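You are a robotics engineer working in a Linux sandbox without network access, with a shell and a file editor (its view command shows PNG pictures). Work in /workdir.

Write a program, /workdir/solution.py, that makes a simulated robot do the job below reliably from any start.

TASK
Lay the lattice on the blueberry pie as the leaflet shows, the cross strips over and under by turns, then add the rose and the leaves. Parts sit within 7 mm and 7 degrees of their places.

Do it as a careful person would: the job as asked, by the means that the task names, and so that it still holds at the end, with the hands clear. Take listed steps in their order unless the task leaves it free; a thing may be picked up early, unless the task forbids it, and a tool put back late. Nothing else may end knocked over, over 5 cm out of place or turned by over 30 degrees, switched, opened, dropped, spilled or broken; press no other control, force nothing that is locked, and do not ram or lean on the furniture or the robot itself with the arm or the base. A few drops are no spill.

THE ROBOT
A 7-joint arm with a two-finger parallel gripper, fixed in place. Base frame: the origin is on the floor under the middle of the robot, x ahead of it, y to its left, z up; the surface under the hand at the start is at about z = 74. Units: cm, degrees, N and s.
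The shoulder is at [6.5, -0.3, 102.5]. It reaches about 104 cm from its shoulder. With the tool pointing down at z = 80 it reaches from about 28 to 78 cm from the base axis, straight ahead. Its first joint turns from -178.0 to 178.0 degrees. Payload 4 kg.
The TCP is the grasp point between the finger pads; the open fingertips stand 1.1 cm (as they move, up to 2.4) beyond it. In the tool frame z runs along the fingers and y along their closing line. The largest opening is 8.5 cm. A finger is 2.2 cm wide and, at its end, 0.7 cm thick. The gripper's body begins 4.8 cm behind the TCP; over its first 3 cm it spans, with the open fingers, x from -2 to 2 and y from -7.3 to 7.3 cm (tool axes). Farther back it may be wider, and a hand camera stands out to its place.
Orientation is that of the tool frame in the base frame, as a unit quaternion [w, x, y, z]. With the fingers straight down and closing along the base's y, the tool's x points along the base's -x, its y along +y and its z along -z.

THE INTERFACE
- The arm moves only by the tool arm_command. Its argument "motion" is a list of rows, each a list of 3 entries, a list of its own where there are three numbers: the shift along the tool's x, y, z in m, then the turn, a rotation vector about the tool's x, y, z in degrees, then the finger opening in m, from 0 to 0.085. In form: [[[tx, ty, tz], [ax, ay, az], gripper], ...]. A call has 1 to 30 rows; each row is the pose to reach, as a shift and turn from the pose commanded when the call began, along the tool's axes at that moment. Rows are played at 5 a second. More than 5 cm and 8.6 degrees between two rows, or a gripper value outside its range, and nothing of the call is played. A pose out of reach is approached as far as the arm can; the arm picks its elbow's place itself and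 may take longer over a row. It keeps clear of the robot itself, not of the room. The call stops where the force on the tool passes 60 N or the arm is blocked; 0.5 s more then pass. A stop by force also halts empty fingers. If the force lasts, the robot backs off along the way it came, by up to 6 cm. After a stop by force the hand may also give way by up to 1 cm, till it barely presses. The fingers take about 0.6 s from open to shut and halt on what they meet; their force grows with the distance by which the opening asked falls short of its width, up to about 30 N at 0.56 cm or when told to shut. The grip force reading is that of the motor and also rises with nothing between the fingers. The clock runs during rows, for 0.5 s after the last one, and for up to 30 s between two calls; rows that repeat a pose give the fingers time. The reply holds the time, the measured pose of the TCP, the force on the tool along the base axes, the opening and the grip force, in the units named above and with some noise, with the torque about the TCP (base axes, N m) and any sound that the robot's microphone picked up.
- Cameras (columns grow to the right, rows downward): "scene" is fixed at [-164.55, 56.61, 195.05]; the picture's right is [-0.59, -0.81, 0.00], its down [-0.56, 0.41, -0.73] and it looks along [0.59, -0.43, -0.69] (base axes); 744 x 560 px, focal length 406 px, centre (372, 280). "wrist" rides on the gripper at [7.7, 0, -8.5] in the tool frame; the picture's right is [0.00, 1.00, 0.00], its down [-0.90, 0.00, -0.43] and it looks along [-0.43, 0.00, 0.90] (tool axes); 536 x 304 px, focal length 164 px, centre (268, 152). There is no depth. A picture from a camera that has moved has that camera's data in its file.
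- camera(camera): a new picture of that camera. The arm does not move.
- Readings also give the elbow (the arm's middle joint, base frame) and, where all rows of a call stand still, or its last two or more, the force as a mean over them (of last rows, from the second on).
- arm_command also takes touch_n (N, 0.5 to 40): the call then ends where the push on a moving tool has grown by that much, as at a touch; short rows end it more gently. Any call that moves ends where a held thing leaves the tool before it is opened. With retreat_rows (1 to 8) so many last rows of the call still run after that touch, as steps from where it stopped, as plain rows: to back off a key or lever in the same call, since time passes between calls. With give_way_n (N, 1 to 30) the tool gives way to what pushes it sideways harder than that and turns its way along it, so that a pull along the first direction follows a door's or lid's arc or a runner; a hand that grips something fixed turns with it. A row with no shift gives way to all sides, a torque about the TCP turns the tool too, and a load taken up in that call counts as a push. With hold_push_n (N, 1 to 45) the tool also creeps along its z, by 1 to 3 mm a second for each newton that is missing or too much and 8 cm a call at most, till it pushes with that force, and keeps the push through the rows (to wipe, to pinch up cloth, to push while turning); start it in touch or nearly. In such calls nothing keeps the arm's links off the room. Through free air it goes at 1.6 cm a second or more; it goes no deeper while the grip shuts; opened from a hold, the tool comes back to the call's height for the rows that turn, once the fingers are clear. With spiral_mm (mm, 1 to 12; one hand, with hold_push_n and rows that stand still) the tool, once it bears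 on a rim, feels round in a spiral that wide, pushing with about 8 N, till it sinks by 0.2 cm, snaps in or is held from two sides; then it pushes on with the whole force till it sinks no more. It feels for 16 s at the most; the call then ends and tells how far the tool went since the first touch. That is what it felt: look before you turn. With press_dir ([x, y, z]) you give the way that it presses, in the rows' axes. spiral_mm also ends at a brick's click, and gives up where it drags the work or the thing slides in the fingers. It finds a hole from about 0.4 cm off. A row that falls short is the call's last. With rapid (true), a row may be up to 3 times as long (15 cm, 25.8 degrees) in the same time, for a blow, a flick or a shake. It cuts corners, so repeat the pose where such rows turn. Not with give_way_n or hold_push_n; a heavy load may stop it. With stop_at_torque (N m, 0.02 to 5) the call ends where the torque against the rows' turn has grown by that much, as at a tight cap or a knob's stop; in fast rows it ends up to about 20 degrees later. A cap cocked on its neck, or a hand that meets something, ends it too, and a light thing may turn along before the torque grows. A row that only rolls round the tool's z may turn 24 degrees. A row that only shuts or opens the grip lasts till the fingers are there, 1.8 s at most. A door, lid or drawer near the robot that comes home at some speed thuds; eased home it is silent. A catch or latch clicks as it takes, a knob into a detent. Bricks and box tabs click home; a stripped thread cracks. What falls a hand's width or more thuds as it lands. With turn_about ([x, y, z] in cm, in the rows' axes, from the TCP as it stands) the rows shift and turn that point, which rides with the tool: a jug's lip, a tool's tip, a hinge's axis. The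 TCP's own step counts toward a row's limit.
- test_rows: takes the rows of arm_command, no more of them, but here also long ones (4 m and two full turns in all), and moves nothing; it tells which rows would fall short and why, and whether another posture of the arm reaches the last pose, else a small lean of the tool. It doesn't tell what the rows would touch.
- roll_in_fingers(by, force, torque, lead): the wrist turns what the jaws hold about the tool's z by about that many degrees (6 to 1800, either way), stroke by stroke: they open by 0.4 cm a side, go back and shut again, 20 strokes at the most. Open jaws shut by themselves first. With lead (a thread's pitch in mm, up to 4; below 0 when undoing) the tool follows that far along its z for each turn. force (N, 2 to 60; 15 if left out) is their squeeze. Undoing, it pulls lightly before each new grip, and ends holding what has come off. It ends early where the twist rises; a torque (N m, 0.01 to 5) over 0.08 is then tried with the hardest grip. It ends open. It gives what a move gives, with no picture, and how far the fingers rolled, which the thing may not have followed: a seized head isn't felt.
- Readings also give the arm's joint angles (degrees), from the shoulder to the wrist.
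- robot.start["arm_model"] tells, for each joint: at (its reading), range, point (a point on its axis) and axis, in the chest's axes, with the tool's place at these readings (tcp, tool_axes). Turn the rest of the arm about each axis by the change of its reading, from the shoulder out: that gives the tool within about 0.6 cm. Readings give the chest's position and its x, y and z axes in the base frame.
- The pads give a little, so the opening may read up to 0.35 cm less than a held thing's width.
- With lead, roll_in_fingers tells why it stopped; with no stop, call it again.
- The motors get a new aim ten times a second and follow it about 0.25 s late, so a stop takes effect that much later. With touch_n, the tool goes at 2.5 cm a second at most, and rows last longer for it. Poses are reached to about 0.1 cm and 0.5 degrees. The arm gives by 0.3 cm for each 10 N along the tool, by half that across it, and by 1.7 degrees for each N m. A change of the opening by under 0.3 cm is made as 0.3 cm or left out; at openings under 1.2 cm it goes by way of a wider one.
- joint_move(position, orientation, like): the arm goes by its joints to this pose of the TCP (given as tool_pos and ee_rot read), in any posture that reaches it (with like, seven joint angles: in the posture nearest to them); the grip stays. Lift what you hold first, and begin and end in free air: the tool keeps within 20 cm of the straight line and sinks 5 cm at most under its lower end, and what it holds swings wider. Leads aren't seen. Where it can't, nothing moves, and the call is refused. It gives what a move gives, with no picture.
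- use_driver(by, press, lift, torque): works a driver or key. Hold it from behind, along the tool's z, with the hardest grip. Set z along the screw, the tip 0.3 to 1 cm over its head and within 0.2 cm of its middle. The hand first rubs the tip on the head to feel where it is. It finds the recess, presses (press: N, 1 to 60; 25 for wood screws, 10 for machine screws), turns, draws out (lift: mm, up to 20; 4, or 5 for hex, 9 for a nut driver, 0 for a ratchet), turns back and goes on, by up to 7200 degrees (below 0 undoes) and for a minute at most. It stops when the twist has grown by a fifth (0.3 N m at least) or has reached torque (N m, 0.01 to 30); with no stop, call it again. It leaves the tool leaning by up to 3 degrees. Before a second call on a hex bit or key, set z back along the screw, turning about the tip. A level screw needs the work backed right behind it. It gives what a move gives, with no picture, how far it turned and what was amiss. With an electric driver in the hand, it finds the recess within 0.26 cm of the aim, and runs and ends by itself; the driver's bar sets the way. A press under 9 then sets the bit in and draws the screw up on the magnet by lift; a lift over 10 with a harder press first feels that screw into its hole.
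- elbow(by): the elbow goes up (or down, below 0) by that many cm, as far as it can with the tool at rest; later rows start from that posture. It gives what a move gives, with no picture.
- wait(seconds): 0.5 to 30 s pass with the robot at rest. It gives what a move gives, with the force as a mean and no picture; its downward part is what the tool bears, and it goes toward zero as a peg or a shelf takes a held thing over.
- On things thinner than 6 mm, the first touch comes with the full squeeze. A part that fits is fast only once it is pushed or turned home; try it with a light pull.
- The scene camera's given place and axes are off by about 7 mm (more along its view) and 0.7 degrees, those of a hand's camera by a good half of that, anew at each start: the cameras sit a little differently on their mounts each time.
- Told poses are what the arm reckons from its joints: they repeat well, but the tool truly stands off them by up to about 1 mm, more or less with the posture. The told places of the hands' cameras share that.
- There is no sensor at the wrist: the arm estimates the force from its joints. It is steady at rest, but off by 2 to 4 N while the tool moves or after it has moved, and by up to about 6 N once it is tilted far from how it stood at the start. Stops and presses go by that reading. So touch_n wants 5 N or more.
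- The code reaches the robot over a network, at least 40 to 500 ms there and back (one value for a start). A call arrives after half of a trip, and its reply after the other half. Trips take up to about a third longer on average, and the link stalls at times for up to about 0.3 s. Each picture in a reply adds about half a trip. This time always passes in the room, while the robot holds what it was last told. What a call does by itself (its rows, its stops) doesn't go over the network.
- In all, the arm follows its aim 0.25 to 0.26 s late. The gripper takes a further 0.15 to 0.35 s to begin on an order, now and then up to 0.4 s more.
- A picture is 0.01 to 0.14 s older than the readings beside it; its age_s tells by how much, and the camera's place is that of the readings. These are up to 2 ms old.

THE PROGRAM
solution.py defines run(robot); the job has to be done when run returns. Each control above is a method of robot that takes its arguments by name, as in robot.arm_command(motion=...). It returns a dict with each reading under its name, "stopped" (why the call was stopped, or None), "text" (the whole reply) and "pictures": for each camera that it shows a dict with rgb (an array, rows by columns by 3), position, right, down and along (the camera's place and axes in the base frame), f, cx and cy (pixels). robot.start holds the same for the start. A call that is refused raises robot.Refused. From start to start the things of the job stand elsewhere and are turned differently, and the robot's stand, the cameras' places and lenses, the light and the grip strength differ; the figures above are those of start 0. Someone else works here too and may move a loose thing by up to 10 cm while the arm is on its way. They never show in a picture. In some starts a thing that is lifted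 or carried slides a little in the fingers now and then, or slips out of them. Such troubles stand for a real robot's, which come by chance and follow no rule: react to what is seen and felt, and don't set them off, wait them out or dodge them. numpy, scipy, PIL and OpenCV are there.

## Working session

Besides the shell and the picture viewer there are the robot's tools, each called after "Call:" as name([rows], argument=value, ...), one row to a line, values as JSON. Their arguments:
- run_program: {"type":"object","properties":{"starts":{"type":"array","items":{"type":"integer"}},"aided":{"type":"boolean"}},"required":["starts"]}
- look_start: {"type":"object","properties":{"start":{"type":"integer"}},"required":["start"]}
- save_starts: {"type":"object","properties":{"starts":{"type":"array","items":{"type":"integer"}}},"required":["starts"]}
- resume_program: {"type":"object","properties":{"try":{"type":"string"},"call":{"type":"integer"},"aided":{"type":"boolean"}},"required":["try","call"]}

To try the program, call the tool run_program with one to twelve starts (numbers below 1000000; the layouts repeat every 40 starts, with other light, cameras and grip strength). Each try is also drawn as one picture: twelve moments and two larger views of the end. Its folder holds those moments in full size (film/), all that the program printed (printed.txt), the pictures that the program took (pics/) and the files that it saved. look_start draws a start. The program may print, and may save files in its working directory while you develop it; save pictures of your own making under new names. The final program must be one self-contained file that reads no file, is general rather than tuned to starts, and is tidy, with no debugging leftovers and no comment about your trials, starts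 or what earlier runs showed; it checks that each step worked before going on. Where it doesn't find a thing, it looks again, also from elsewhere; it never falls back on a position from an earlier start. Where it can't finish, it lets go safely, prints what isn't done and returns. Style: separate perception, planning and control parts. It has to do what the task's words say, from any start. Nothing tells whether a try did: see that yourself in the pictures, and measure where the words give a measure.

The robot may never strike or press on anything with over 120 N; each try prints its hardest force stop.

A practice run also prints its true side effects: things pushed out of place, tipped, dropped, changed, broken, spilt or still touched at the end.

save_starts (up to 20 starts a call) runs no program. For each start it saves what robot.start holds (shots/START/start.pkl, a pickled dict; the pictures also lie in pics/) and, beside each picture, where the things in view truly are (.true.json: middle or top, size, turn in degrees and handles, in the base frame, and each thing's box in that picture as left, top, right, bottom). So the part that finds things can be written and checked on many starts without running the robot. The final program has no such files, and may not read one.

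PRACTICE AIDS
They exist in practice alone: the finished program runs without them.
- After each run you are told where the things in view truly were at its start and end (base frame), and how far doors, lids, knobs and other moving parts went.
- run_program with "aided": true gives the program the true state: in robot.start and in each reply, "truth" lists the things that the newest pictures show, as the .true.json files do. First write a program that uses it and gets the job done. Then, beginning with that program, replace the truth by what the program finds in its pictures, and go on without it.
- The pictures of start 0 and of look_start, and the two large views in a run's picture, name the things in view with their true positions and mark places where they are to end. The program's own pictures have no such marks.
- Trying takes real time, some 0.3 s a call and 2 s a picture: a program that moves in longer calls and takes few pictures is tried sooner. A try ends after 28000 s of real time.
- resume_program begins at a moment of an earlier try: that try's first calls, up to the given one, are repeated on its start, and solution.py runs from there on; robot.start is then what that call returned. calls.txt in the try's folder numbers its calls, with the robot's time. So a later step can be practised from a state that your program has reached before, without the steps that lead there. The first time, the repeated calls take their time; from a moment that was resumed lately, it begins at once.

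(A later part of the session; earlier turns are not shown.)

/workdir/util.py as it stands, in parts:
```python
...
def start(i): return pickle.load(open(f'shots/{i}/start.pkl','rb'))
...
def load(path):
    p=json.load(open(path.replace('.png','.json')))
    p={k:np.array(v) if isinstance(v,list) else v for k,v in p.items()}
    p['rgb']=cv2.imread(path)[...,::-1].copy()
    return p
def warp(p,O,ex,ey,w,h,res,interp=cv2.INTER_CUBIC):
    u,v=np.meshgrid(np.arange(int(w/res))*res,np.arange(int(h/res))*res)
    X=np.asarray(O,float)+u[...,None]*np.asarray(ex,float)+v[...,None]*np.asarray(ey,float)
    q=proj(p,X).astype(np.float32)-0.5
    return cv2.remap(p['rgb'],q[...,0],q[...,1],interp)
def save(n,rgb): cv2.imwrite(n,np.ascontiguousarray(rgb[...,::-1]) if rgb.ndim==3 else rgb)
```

View /workdir/v/a.png

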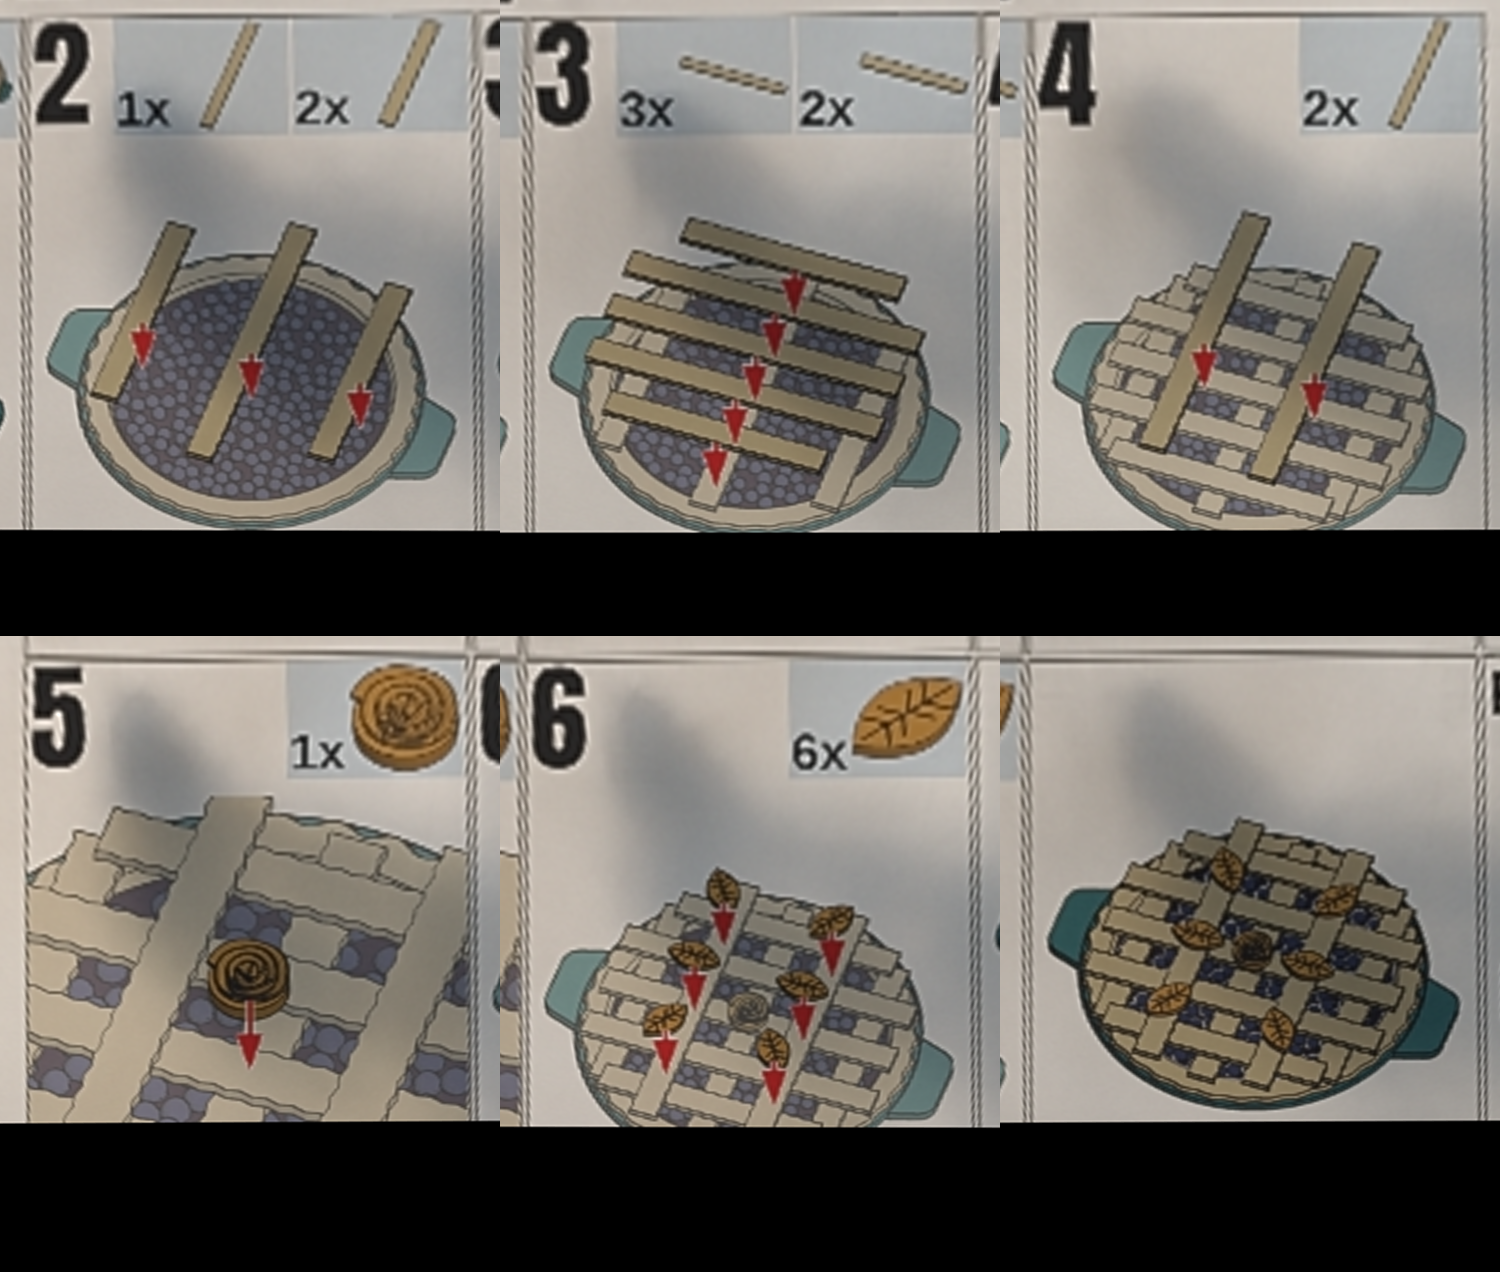

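View /workdir/v/b.png

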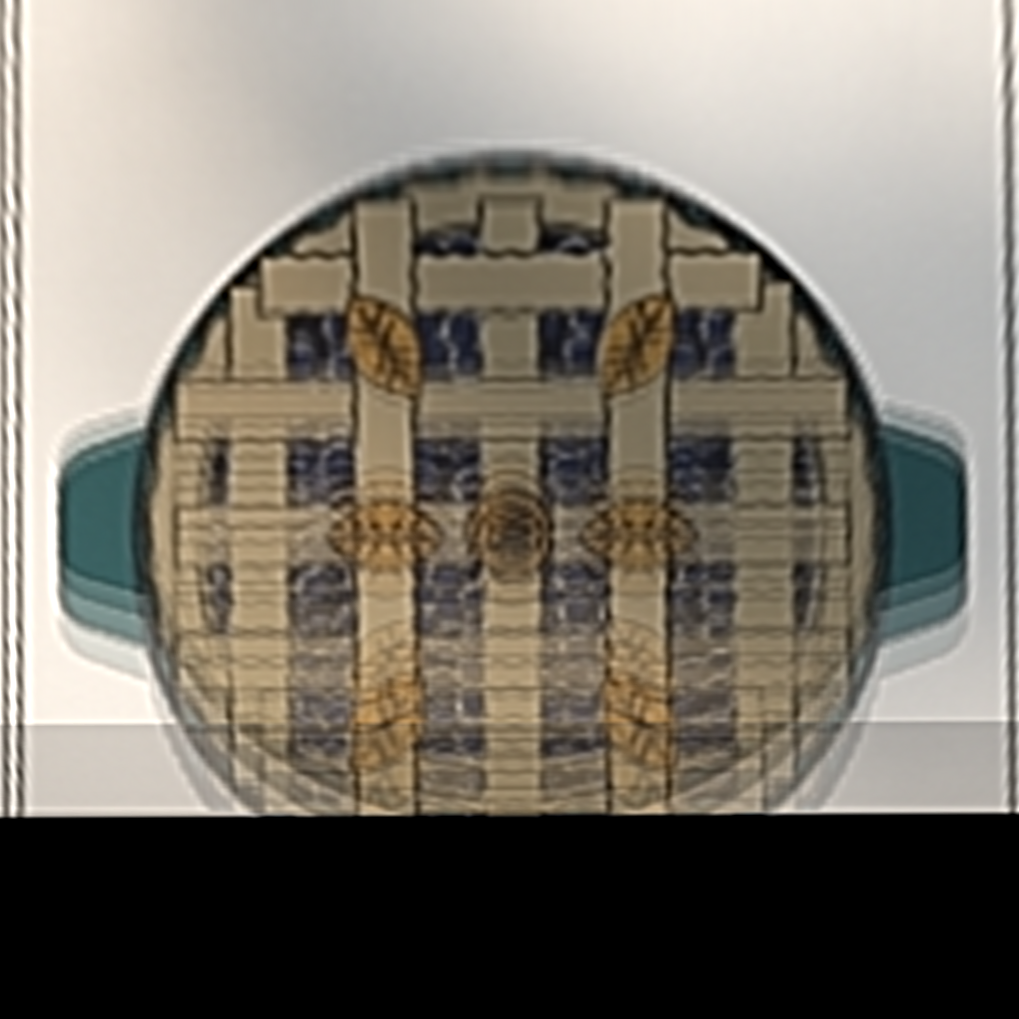

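View /workdir/v/c.png

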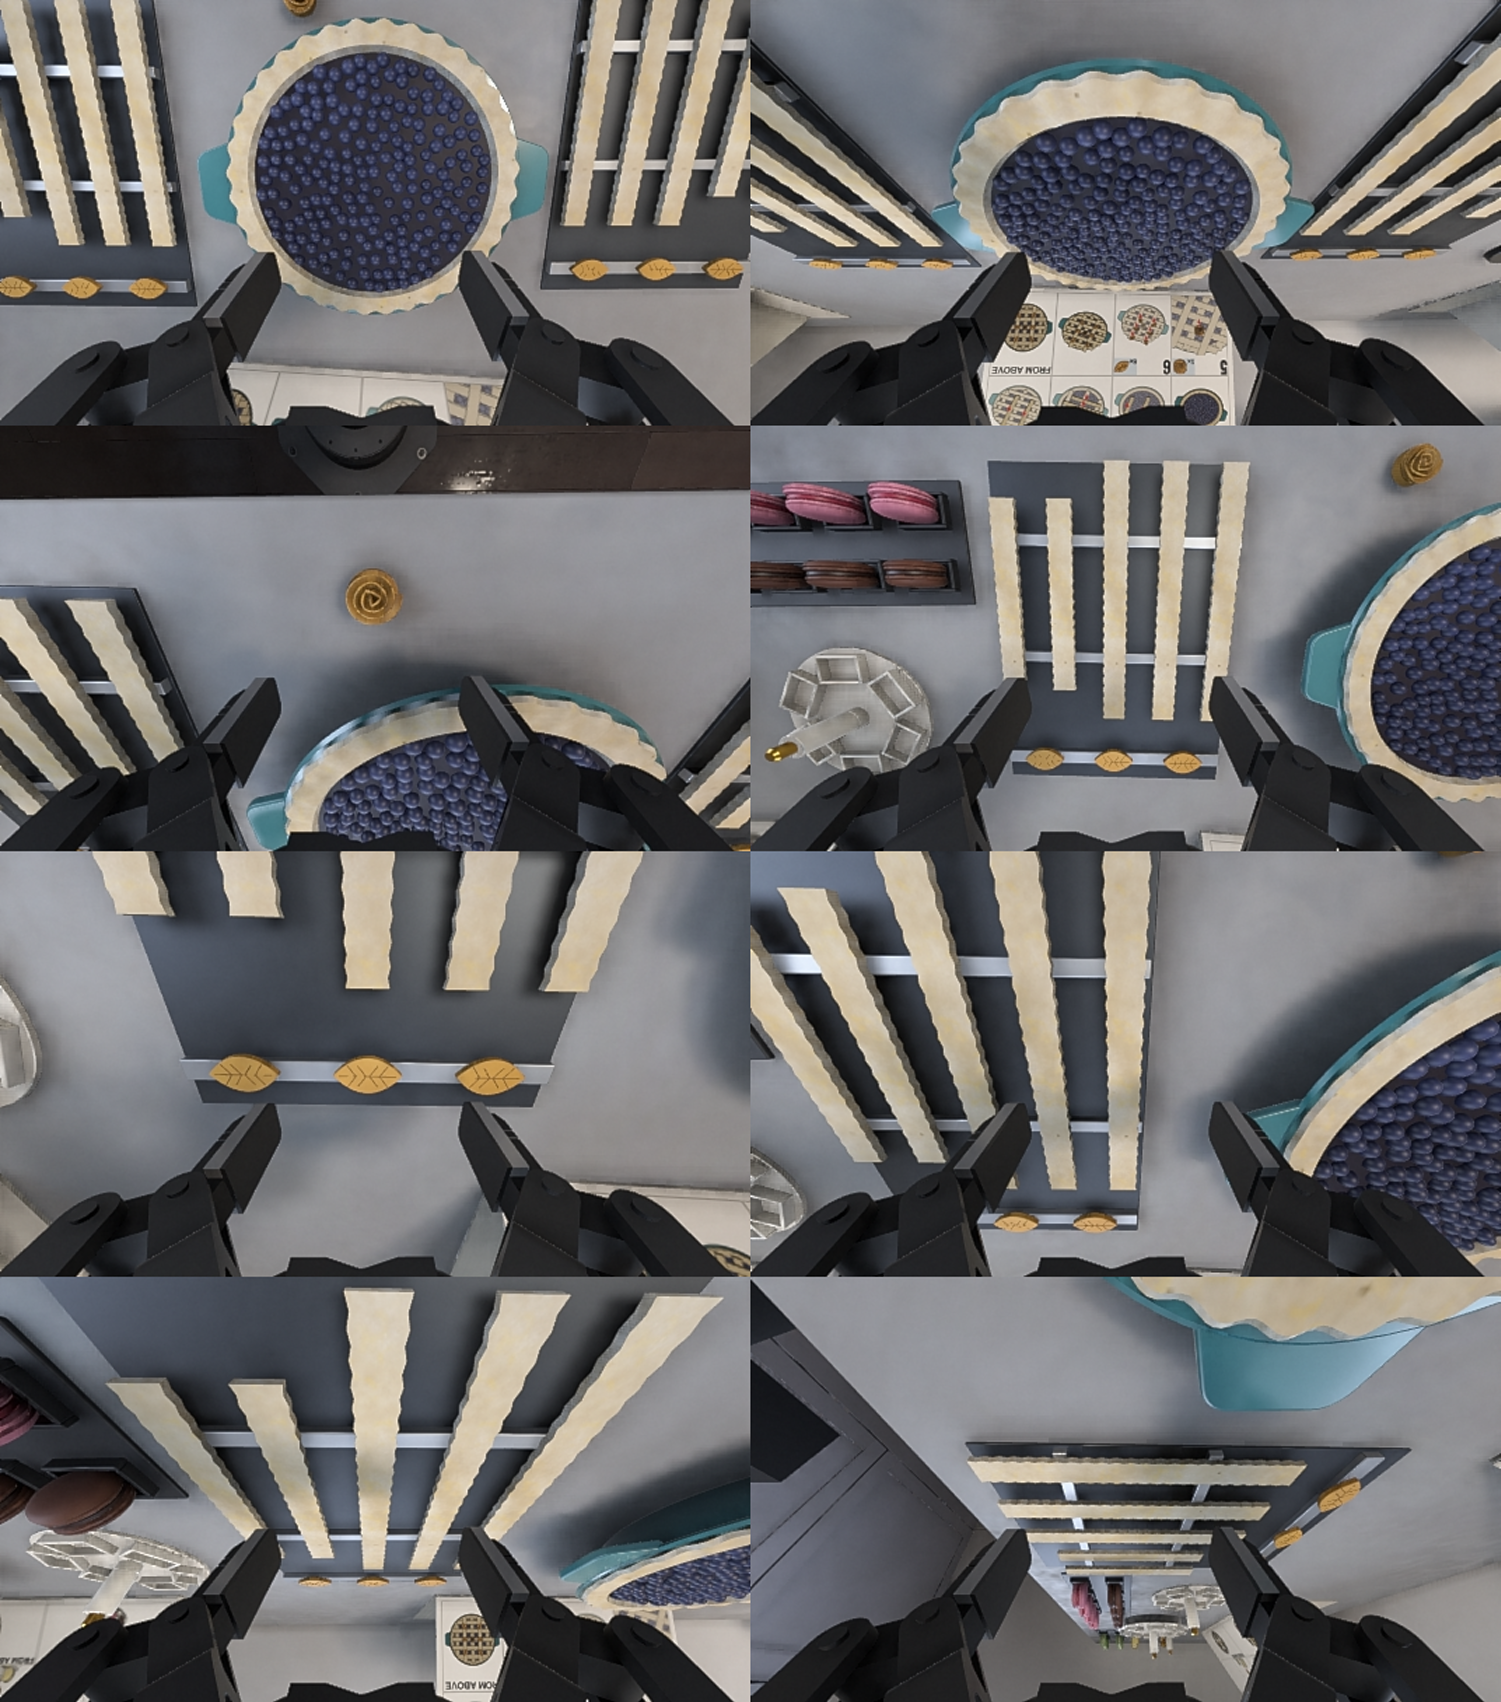

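```bash
cd /workdir; cat > t1.py <<'E'
from util import *
P=pickle.load(open('runs/004_start5/pics.pkl','rb'))
TL=np.array([90.3,29.45,100.35]); ex=np.array([-0.0788,-0.9969,0.0]); ey=np.array([-0.4985,0.039,-0.866])
ims=[warp(P[k],TL+ex*31+ey*18.5,ex,ey,10.2,10.2,0.01).astype(np.float32) for k in range(4,10)]
ref=ims[5].mean(2)[100:660];acc=np.zeros_like(ims[0]);wt=np.zeros(acc.shape[:2])
for im in ims:
    W=np.eye(2,3,dtype=np.float32)
    _,W=cv2.findTransformECC(ref,im.mean(2)[100:660],W,cv2.MOTION_TRANSLATION,(3,100,1e-6),None,15)
    print(W[:,2])
    m=cv2.erode((im.min(2)>0).astype(np.uint8)|cv2.morphologyEx((im.min(2)>0).astype(np.uint8),cv2.MORPH_CLOSE,np.ones((31,31))),np.ones((21,21))).astype(np.float32)
    f=lambda x:cv2.warpAffine(x,W,(1020,1020),flags=cv2.INTER_LINEAR|cv2.WARP_INVERSE_MAP)[:acc.shape[0],:acc.shape[1]]
    acc+=f(im*m[...,None]);wt+=f(m)
acc/=np.maximum(wt,1e-3)[...,None]
np.save('above.npy',acc)
sh=acc+1.0*(acc-cv2.GaussianBlur(acc,(0,0),5))
save('v/b.png',cv2.resize(np.clip(sh*1.3,0,255).astype(np.uint8)[130:930,40:990],None,fx=1.5,fy=1.5,interpolation=cv2.INTER_CUBIC))
from scipy.signal import find_peaks
g=acc.mean(2)
def prof(v,name):
    v=cv2.GaussianBlur(v[None].astype(np.float32),(0,0),1.5)[0]
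    pk,_=find_peaks(-v,prominence=8); print(name,pk)
prof(g[395:425].mean(0),'row410');prof(g[268:295].mean(0),'row280');prof(g[515:550].mean(0),'row530')
prof(g[:,495:525].mean(1),'col510');prof(g[:,245:275].mean(1),'col260');prof(g[:,370:400].mean(1),'col385');prof(g[:,745:780].mean(1),'col760')
o=(acc[...,0]-acc[...,2])/(acc.sum(2)+1)
m=(cv2.GaussianBlur(o,(0,0),2)>0.2).astype(np.uint8);m=cv2.morphologyEx(m,cv2.MORPH_CLOSE,np.ones((9,9)))
for c in cv2.findContours(m,0,1)[0]:
    if cv2.contourArea(c)>1500:
        M=cv2.moments(c);print(M['m10']/M['m00'],M['m01']/M['m00'],np.degrees(.5*np.arctan2(2*M['mu11'],M['mu20']-M['mu02'])),M['m00'])
E
python3 t1.py
```

```text
[ 0.44067457 -0.51185906]
[2.3623655 0.9424537]
[ 0.10388891 -0.35028636]
[0.7414815 1.7345572]
[ 2.6740117 -1.2033279]
[ 4.867858e-10 -4.103014e-09]
row410 [  18  168  355  413  606  666  863 1009]
row280 [  18  245  354  413  606  665  777 1008]
row530 [   4   19   65  135  175  358  376  395  413  434  470  512  550  610
  628  647  665  685  847  887  959 1010]
col510 [161 199 253 313 379 439 492 506 545 573 631 691 757 817 871]
col260 [271 314 381 440 507 566 633 692 759 803]
col385 [149 192 309 346 386 502 536 569 724 744 763 875 888]
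col760 [268 310 378 438 505 563 630 690 757 785 815]
388.0666124122132 724.9228682521024 -60.572747364709876 5529.5
637.880468819898 723.7894187468313 61.117611830794196 5588.5
637.3384506793718 535.095141462267 -3.163960576964786 5667.0
385.2867446886138 536.0838595604951 -0.8481379084105519 5938.5
509.31085151044994 534.3968543701135 40.388853429729465 5478.5
636.8076198914608 345.0613947650164 -66.34607974889434 4514.5
383.4693089050913 346.9758210257369 62.002279784773805 5349.0
```

View /workdir/v/b.png

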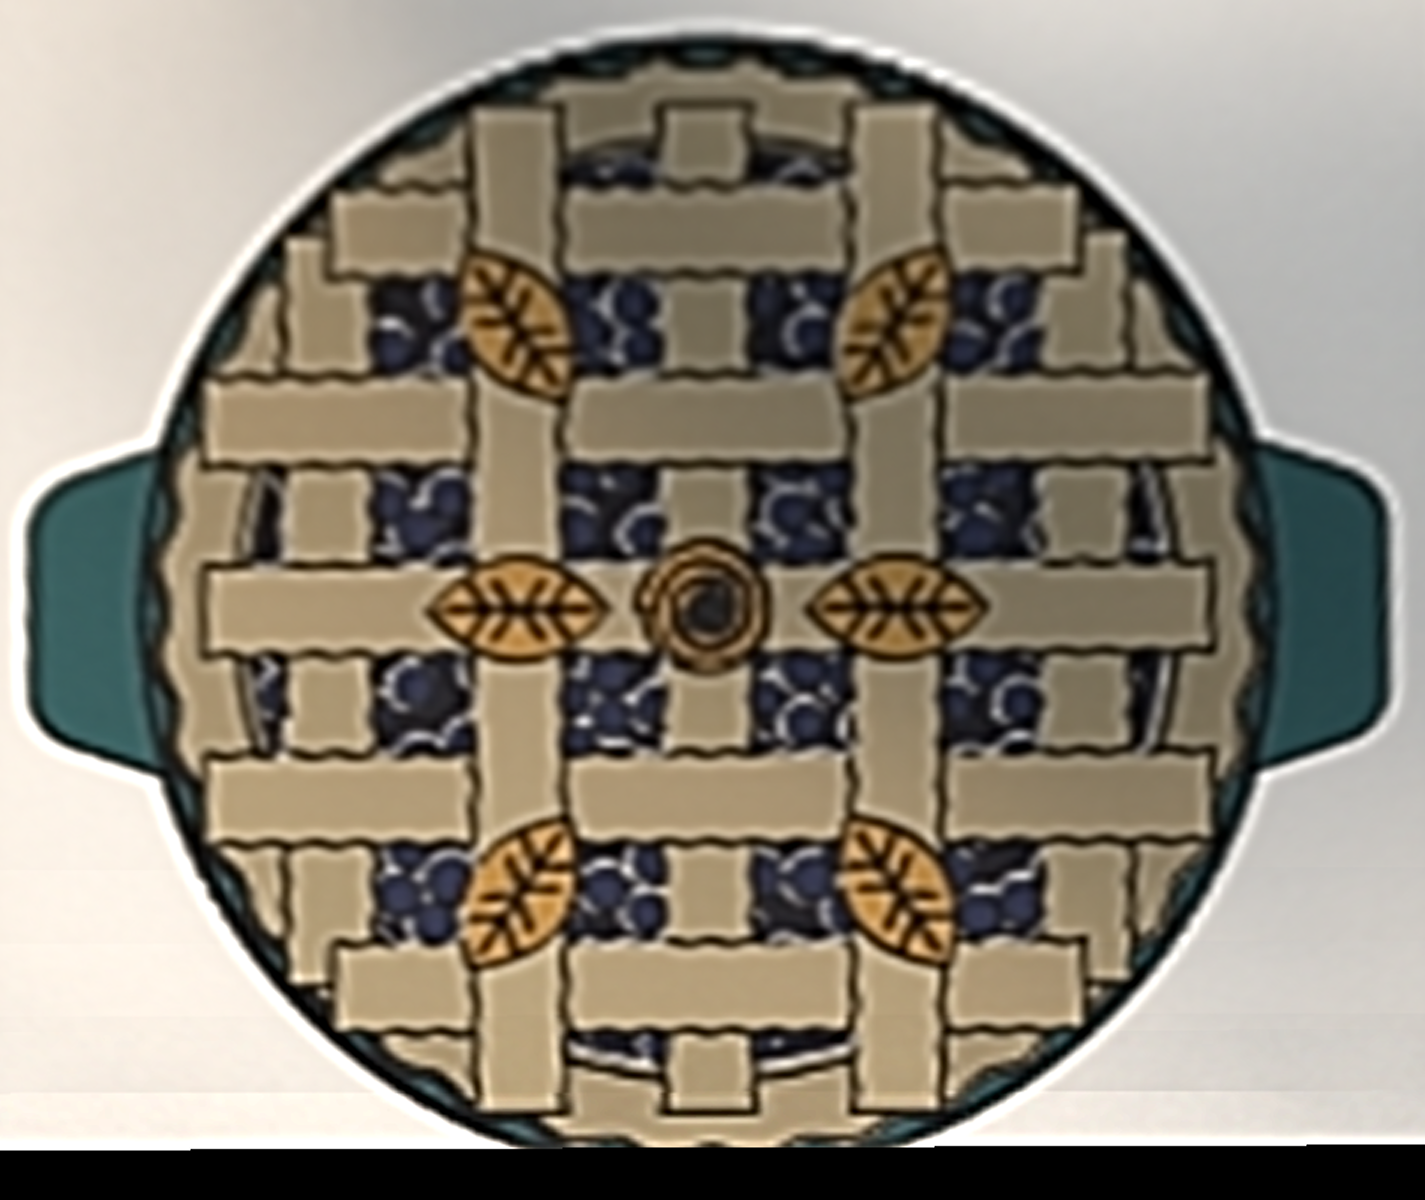

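```bash
cd /workdir; cat > t1.py <<'E'
from util import *
for i in range(20):
    s=start(i)
    t=json.load(open(f'shots/{i}/pics/000_wrist.true.json'))['things']
    S=np.array([6,0])
    L=[np.linalg.norm(np.array(a['centre'][:2])-S) for a in t if 'leaf' in a['name']]
    T=[np.linalg.norm(np.array(a['centre'][:2])-S) for a in t if 'strip' in a['name']]
    print(i,t[0]['yaw'],t[6]['yaw'],np.round(L,0),np.round([min(T),max(T)],0),set(tuple(a['foot_top_z']) for a in t),len(t), s['pictures']['wrist']['f'],s['pictures']['scene']['f'],np.round(np.array(s['pictures']['wrist']['position'])-s['tool_pos'],2))
P=pickle.load(open('runs/004_start5/pics.pkl','rb'))
a=warp(P[18],[61,-10,75.5],[0,-1,0],[1,0,0],22,3.6,0.015)
b=warp(P[16],[37,7.5,75.4],[0,-1,0],[-1,0,0],5,5,0.012)
c=cv2.resize(np.clip(np.load('above.npy')[465:605,440:580]*1.3,0,255).astype(np.uint8),b.shape[:2],interpolation=cv2.INTER_CUBIC)
o=np.zeros((a.shape[0]+b.shape[0],a.shape[1],3),np.uint8);o[:a.shape[0]]=a;o[a.shape[0]:,:2*b.shape[1]]=np.hstack([b,c])
save('v/a.png',o)
E
python3 t1.py
```

```text
0 41.0 45.0 [82. 78. 74. 67. 68. 70.] [50. 72.] {(75.0, 75.5)} 16 163.6 406.0 [-7.79  0.04  8.3 ]
1 44.0 47.0 [83. 79. 75. 63. 64. 66.] [46. 73.] {(75.0, 75.5)} 16 163.6 391.3 [-7.77  0.02  8.29]
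2 3.0 1.0 [69. 64. 60. 57. 60. 64.] [40. 59.] {(75.0, 75.5)} 16 163.6 463.0 [-7.76  0.04  8.29]
3 -1.0 1.0 [72. 67. 63. 54. 56. 59.] [37. 63.] {(75.0, 75.5)} 16 163.6 466.0 [-7.77  0.04  8.27]
4 45.0 45.0 [79. 75. 71. 70. 72. 75.] [53. 67.] {(75.0, 75.5)} 16 163.6 408.6 [-7.75  0.    8.25]
5 -2.0 -1.0 [75. 70. 66. 59. 61. 63.] [42. 66.] {(75.0, 75.5)} 16 163.6 375.5 [-7.75 -0.03  8.29]
6 -1.0 1.0 [68. 64. 61. 56. 59. 63.] [39. 57.] {(75.0, 75.5)} 16 163.6 380.7 [-7.79  0.02  8.28]
7 45.0 43.0 [78. 73. 69. 61. 63. 66.] [44. 68.] {(75.0, 75.5)} 16 163.6 396.2 [-7.76  0.04  8.28]
8 -2.0 0.0 [75. 70. 65. 55. 56. 58.] [38. 67.] {(75.0, 75.5)} 16 163.6 377.6 [-7.75  0.02  8.3 ]
9 2.0 2.0 [79. 74. 70. 55. 56. 59.] [38. 70.] {(75.0, 75.5)} 16 163.6 399.5 [-7.73  0.01  8.31]
10 4.0 -2.0 [77. 73. 69. 64. 67. 70.] [47. 66.] {(75.0, 75.5)} 16 163.6 430.2 [-7.75  0.01  8.29]
11 2.0 0.0 [74. 70. 65. 54. 56. 59.] [37. 65.] {(75.0, 75.5)} 16 163.6 407.2 [-7.75  0.04  8.27]
12 46.0 46.0 [75. 71. 67. 60. 62. 66.] [43. 64.] {(75.0, 75.5)} 16 163.6 378.9 [-7.78  0.02  8.28]
13 0.0 -1.0 [75. 70. 66. 64. 66.] [45. 65.] {(74.0, 75.4), (75.0, 75.5)} 16 163.6 430.5 [-7.77  0.04  8.27]
14 50.0 45.0 [80. 76. 72. 66. 68. 71.] [49. 69.] {(75.0, 75.5)} 16 163.6 478.5 [-7.77  0.04  8.3 ]
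15 45.0 49.0 [83. 79. 68. 69. 72.] [51. 72.] {(74.0, 75.0), (75.0, 75.5)} 16 163.6 395.2 [-7.78 -0.01  8.26]
16 50.0 44.0 [69. 65. 60. 63. 66.] [43. 63.] {(74.0, 75.4), (75.0, 75.5)} 16 163.6 590.7 [-7.76  0.01  8.27]
17 46.0 47.0 [78. 74. 68. 70. 73.] [51. 67.] {(74.0, 75.4), (75.0, 75.5)} 16 163.6 422.1 [-7.78  0.    8.28]
18 46.0 47.0 [75. 71. 68. 60. 62. 66.] [43. 63.] {(75.0, 75.5)} 16 163.6 380.5 [-7.76  0.02  8.27]
19 5.0 -1.0 [62. 57. 53. 49. 53. 57.] [33. 54.] {(75.0, 75.5)} 16 163.6 461.8 [-7.74  0.06  8.29]
```

View /workdir/v/a.png

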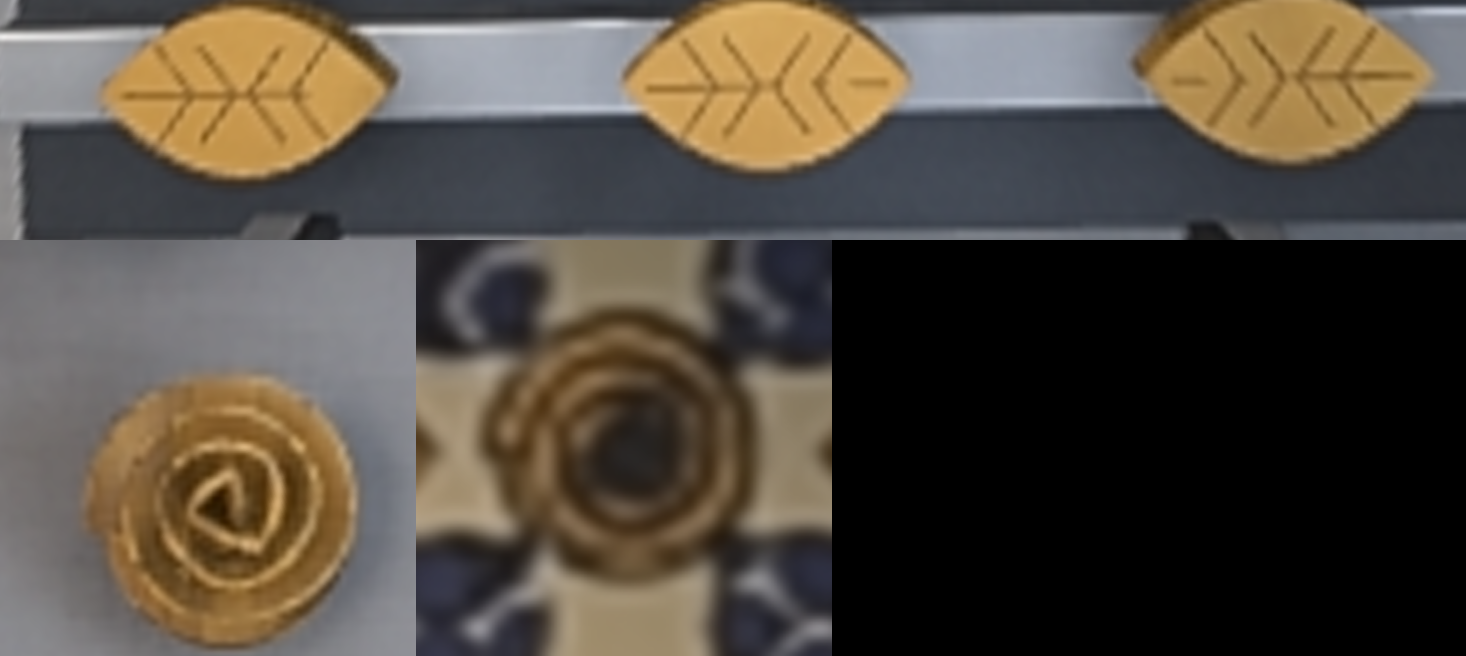

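View /workdir/v/w1.png

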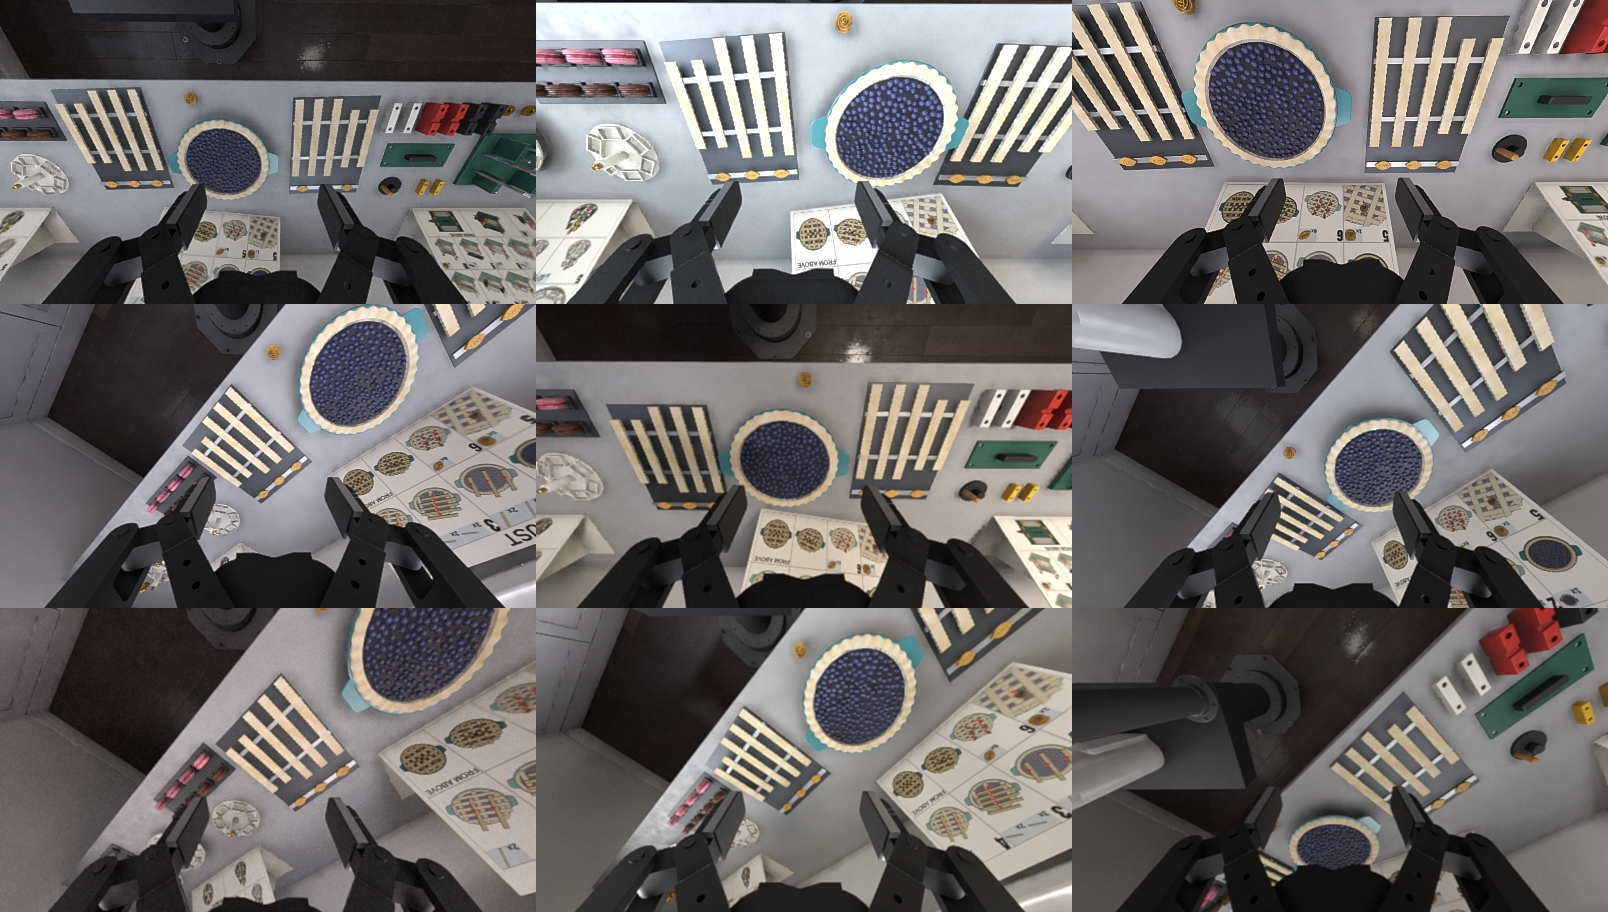

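```bash
cd /workdir; cat > ctl1.py <<'E'
import numpy as np, pickle
from scipy.spatial.transform import Rotation as Rot
def wrap(a,p=360.): return (a+p/2)%p-p/2
def rot(yaw,tilt=0):
    return Rot.from_euler('z',yaw,degrees=True)*Rot.from_euler('y',180-tilt,degrees=True)
def unit(a): return np.array([np.cos(np.radians(a)),np.sin(np.radians(a)),0])
def azim(p): return np.degrees(np.arctan2(p[1],p[0]-6))
class Arm:
    def __init__(s,robot):
        s.r=robot; s.take(robot.start); s.g=8.5; s.pics=[]
    def take(s,r):
        if 'tool_pos' in r:
            s.last=r
            s.p=np.array(r['tool_pos'],float); q=r['ee_rot']; s.R=Rot.from_quat([q[1],q[2],q[3],q[0]])
            M=s.R.as_matrix(); h=np.degrees(np.arctan2(-M[0,1],M[1,1]))
            s.h=azim(s.p)+180+wrap(h-azim(s.p)-180); s.t=np.degrees(np.arctan2(-M[2,0],-M[2,2]))
        return r
    def go(s,*way,g=None,step=4.0,hold=1,**kw):
        if g is not None: s.g=g
        P=[];p0,h0,t0=s.p,s.h,s.t
        for p,h,t in way:
            p=np.array(p,float); h=azim(p)+180+wrap(h-azim(p)-180)
            n=max(1,int(np.ceil(max(np.linalg.norm(p-p0)/step,np.hypot(h-h0,t-t0)/7.5))))
            P+=[(p0+(p-p0)*k/n,rot(h0+(h-h0)*k/n,t0+(t-t0)*k/n)) for k in range(1,n+1)]
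            p0,h0,t0=p,h,t
        P+=[P[-1]]*hold
        for i in range(0,len(P),20):
            rows=[[list(s.R.inv().apply(p-s.p)/100),list(np.degrees((s.R.inv()*R).as_rotvec())),s.g/100] for p,R in P[i:i+20]]
            r=s.take(s.r.arm_command(motion=rows,**kw))
            if r['stopped']: break
        print('go',np.round(p,2),round(h,1),round(t,1),'err',np.round(s.p-p,2),np.round(np.degrees((s.R*P[-1][1].inv()).as_rotvec()),2),'F',r['ft_force'],'w',r['gripper_width'],r['grasp_force'],r['joint angles'],r['stopped'],r['time_s'])
        return r
    def grip(s,g):
        s.g=g; r=s.take(s.r.arm_command(motion=[[[0,0,0],[0,0,0],g/100]]))
        print('grip',g,r['gripper_width'],r['grasp_force'],r['tool_pos'],r['ft_force'],r['time_s']); return r
    def pic(s,tag=''):
        r=s.r.camera(camera='wrist'); p=r['pictures']['wrist']
        s.pics.append(dict(p,tag=tag,truth=r.get('truth'),reading=s.last['text'],tool_pos=s.p,R=s.R.as_matrix(),keys=list(r),w=s.last['gripper_width']))
        return r
E
cat ctl1.py > solution.py; cat >> solution.py <<'E'
def run(robot):
    a=Arm(robot)
    q=rot(180,0).as_quat()
    r=a.take(robot.joint_move(position=[50,11,100],orientation=[q[3],q[0],q[1],q[2]],like=[-14,25,0,90,0,65,0])); print(r['text'])
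    r=a.pic('top'); print(r['text'])
    for g in (2.2,3.6):
        a.go(([35,20,90],180,0),g=g); a.go(([35,20,77.0],180,0))
        r=a.go(([35,20,75.5],180,0),step=0.1,touch_n=8); print(r['text'])
        r=a.take(robot.wait(seconds=1)); print(r['tool_pos'],r['ft_force'])
        a.go(([35,20,78],180,0))
    a.go(([35,20,90],180,0))
    def tr(r,name):
        for t in r['truth']:
            if name in t['name']: print('   ',t['name'],t['centre'],t['yaw'],t['tilt'],t['foot_top_z'])
    a.go(([46.2,-10.9,90],178,0),g=3.6); a.go(([46.2,-10.9,83],178,0)); a.pic('hover')
    a.go(([46.2,-10.9,77.5],178,0),step=2); a.grip(1.9); a.pic('grip')
    a.go(([46.2,-10.9,84],178,0),step=2); tr(a.pic('lift'),'long')
    a.go(([51.5,11.5,84],180,0)); tr(a.pic('over'),'long')
    a.go(([51.5,11.5,81.4],180,0),step=1); tr(a.pic('low'),'long')
    a.grip(3.4); a.go(([51.5,11.5,92],180,0)); tr(a.pic('after'),'long')
    pickle.dump(a.pics,open('pics.pkl','wb'))
E
grep -h -o '"name": "pastry rose[^}]*' shots/*/pics/000_wrist.true.json
```

```text
"name": "pastry rose", "centre": [32.8, 16.5, 74.7], "size": [3.0, 3.0, 1.4], "yaw": 33.0, "tilt": 0, "foot_top_z": [74.0, 75.4], "box": [262, 67, 277, 84]
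"name": "pastry rose", "centre": [24.6, 23.8, 74.7], "size": [3.0, 3.0, 1.4], "yaw": 68.0, "tilt": 0, "foot_top_z": [74.0, 75.4], "box": [258, 34, 271, 50]
"name": "pastry rose", "centre": [29.8, 26.0, 74.7], "size": [3.0, 3.0, 1.4], "yaw": -66.0, "tilt": 0, "foot_top_z": [74.0, 75.4]
```

Call:
run_program(starts=[5], aided=true)

```text
start 5: the program ran to its end; ended at 47 s after 28 calls; force stops 0; side effects: none; picture: runs/005_start5/film.png
truly, at the start (base frame, cm): short frozen strip middle [45.6, -30.9, 75.2], turned -2.0 degrees; long frozen strip middle [45.9, -20.9, 75.2], turned -2.0 degrees; short frozen strip middle [45.8, -25.9, 75.2], turned -2.0 degrees; short frozen strip middle [44.9, 52.7, 75.2], turned -1.0 degrees; long frozen strip middle [46.1, -15.9, 75.2], turned -2.0 degrees; long frozen strip middle [46.2, -10.9, 75.2], turned -2.0 degrees; long frozen strip middle [44.8, 42.7, 75.2], turned -1.0 degrees; short frozen strip middle [44.8, 47.7, 75.2], turned -1.0 degrees; long frozen strip middle [44.7, 37.7, 75.2], turned -1.0 degrees; long frozen strip middle [44.7, 32.7, 75.2], turned -1.0 degrees; pastry leaf middle [61.6, 50.0, 75.2], turned -91.0 degrees; pastry leaf middle [61.6, 42.6, 75.2], turned -91.0 degrees; pastry leaf middle [61.5, 35.2, 75.2], turned -91.0 degrees; pastry leaf middle [62.9, -13.9, 75.2], turned -92.0 degrees; pastry leaf middle [62.7, -21.3, 75.2], turned -92.0 degrees; pastry leaf middle [62.5, -28.7, 75.2], turned -92.0 degrees
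truly, at the end (base frame, cm): short frozen strip middle [45.6, -30.9, 75.2], turned -2.0 degrees; long frozen strip middle [45.9, -20.9, 75.2], turned -2.0 degrees; short frozen strip middle [45.8, -25.9, 75.2], turned -2.0 degrees; short frozen strip middle [44.9, 52.7, 75.2], turned -1.0 degrees; long frozen strip middle [46.1, -15.9, 75.2], turned -2.0 degrees; long frozen strip middle [51.5, 11.3, 79.0], turned 0.0 degrees; long frozen strip middle [44.8, 42.7, 75.2], turned -1.0 degrees; short frozen strip middle [44.8, 47.7, 75.2], turned -1.0 degrees; long frozen strip middle [44.7, 37.7, 75.2], turned -1.0 degrees; long frozen strip middle [44.7, 32.7, 75.2], turned -1.0 degrees; pastry leaf middle [61.6, 50.0, 75.2], turned -91.0 degrees; pastry leaf middle [61.6, 42.6, 75.2], turned -91.0 degrees; pastry leaf middle [61.5, 35.2, 75.2], turned -91.0 degrees; pastry leaf middle [62.9, -13.9, 75.2], turned -92.0 degrees; pastry leaf middle [62.7, -21.3, 75.2], turned -92.0 degrees; pastry rose middle [34.5, 5.0, 74.7], turned -82.0 degrees
.0 0 err [-0.01  0.17  0.08] [-0.   -0.11  0.05] F [-0.4, 0.4, 1.6] w 3.6 0.1 [-19.4, 31.5, -6.0, 109.7, 5.0, 39.0, 8.5] None 34.0
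go [ 46.2 -10.9  77.5] 178.0 0 err [ 0.06 -0.02 -0.09] [-0.   -0.11  0.05] F [-0.6, 0.7, 1.3] w 3.6 0.0 [-18.7, 38.3, -4.8, 111.8, 5.9, 30.0, 7.9] None 35.8
grip 1.9 1.96 2.1 [46.26, -10.91, 77.44] [-0.5, 0.8, 1.8] 37.1
go [ 46.2 -10.9  84. ] 178.0 0 err [-0.09 -0.03  0.02] [-0.   -0.11  0.05] F [0.0, 0.1, 1.2] w 1.96 1.8 [-20.8, 30.5, -7.6, 109.1, 5.9, 40.6, 7.9] None 39.0
    long frozen strip [45.9, -20.9, 75.2] -2.0 0 [75.0, 75.5]
    long frozen strip [46.1, -15.9, 75.2] -2.0 0 [75.0, 75.5]
    long frozen strip [46.1, -11.0, 81.8] -2.0 0 [81.6, 82.1]
    long frozen strip [44.8, 42.7, 75.2] -1.0 0 [75.0, 75.5]
    long frozen strip [44.7, 37.7, 75.2] -1.0 0 [75.0, 75.5]
    long frozen strip [44.7, 32.7, 75.2] -1.0 0 [75.0, 75.5]
go [51.5 11.5 84. ] 180.0 0 err [ 0.05  0.08 -0.02] [ 0.34 -0.11  0.11] F [-0.1, -1.0, 1.1] w 1.96 2.3 [9.3, 35.7, -7.0, 98.6, 5.4, 45.9, -18.7] None 41.4
    long frozen strip [45.9, -20.9, 75.2] -2.0 0 [75.0, 75.5]
    long frozen strip [46.1, -15.9, 75.2] -2.0 0 [75.0, 75.5]
    long frozen strip [51.5, 11.5, 81.8] 0.0 0 [81.5, 82.0]
    long frozen strip [44.8, 42.7, 75.2] -1.0 0 [75.0, 75.5]
    long frozen strip [44.7, 37.7, 75.2] -1.0 0 [75.0, 75.5]
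    long frozen strip [44.7, 32.7, 75.2] -1.0 0 [75.0, 75.5]
go [51.5 11.5 81.4] 180.0 0 err [ 0.02 -0.09  0.04] [-0.11 -0.    0.11] F [-1.3, 0.3, 1.4] w 1.96 1.8 [9.8, 38.2, -6.3, 99.7, 6.0, 42.4, -19.2] None 43.2
    long frozen strip [45.9, -20.9, 75.2] -2.0 0 [75.0, 75.5]
    long frozen strip [46.1, -15.9, 75.2] -2.0 0 [75.0, 75.5]
    long frozen strip [51.5, 11.3, 79.2] 0.0 0 [79.0, 79.5]
    long frozen strip [44.8, 42.7, 75.2] -1.0 0 [75.0, 75.5]
    long frozen strip [44.7, 37.7, 75.2] -1.0 0 [75.0, 75.5]
    long frozen strip [44.7, 32.7, 75.2] -1.0 0 [75.0, 75.5]
grip 3.4 3.36 0.0 [51.52, 11.41, 81.44] [-1.4, 0.4, 1.6] 44.8
go [51.5 11.5 92. ] 180.0 0 err [0.05 0.05 0.03] [ 0.11  0.23 -0.46] F [-0.1, 1.9, 0.0] w 3.36 0.0 [9.1, 29.1, -7.3, 92.4, 4.0, 58.9, -18.1] None 46.3
    long frozen strip [45.9, -20.9, 75.2] -2.0 0 [75.0, 75.5]
    long frozen strip [46.1, -15.9, 75.2] -2.0 0 [75.0, 75.5]
    long frozen strip [51.5, 11.3, 79.0] 0.0 0 [78.8, 79.3]
    long frozen strip [44.8, 42.7, 75.2] -1.0 0 [75.0, 75.5]
    long frozen strip [44.7, 37.7, 75.2] -1.0 0 [75.0, 75.5]
    long frozen strip [44.7, 32.7, 75.2] -1.0 0 [75.0, 75.5]
```

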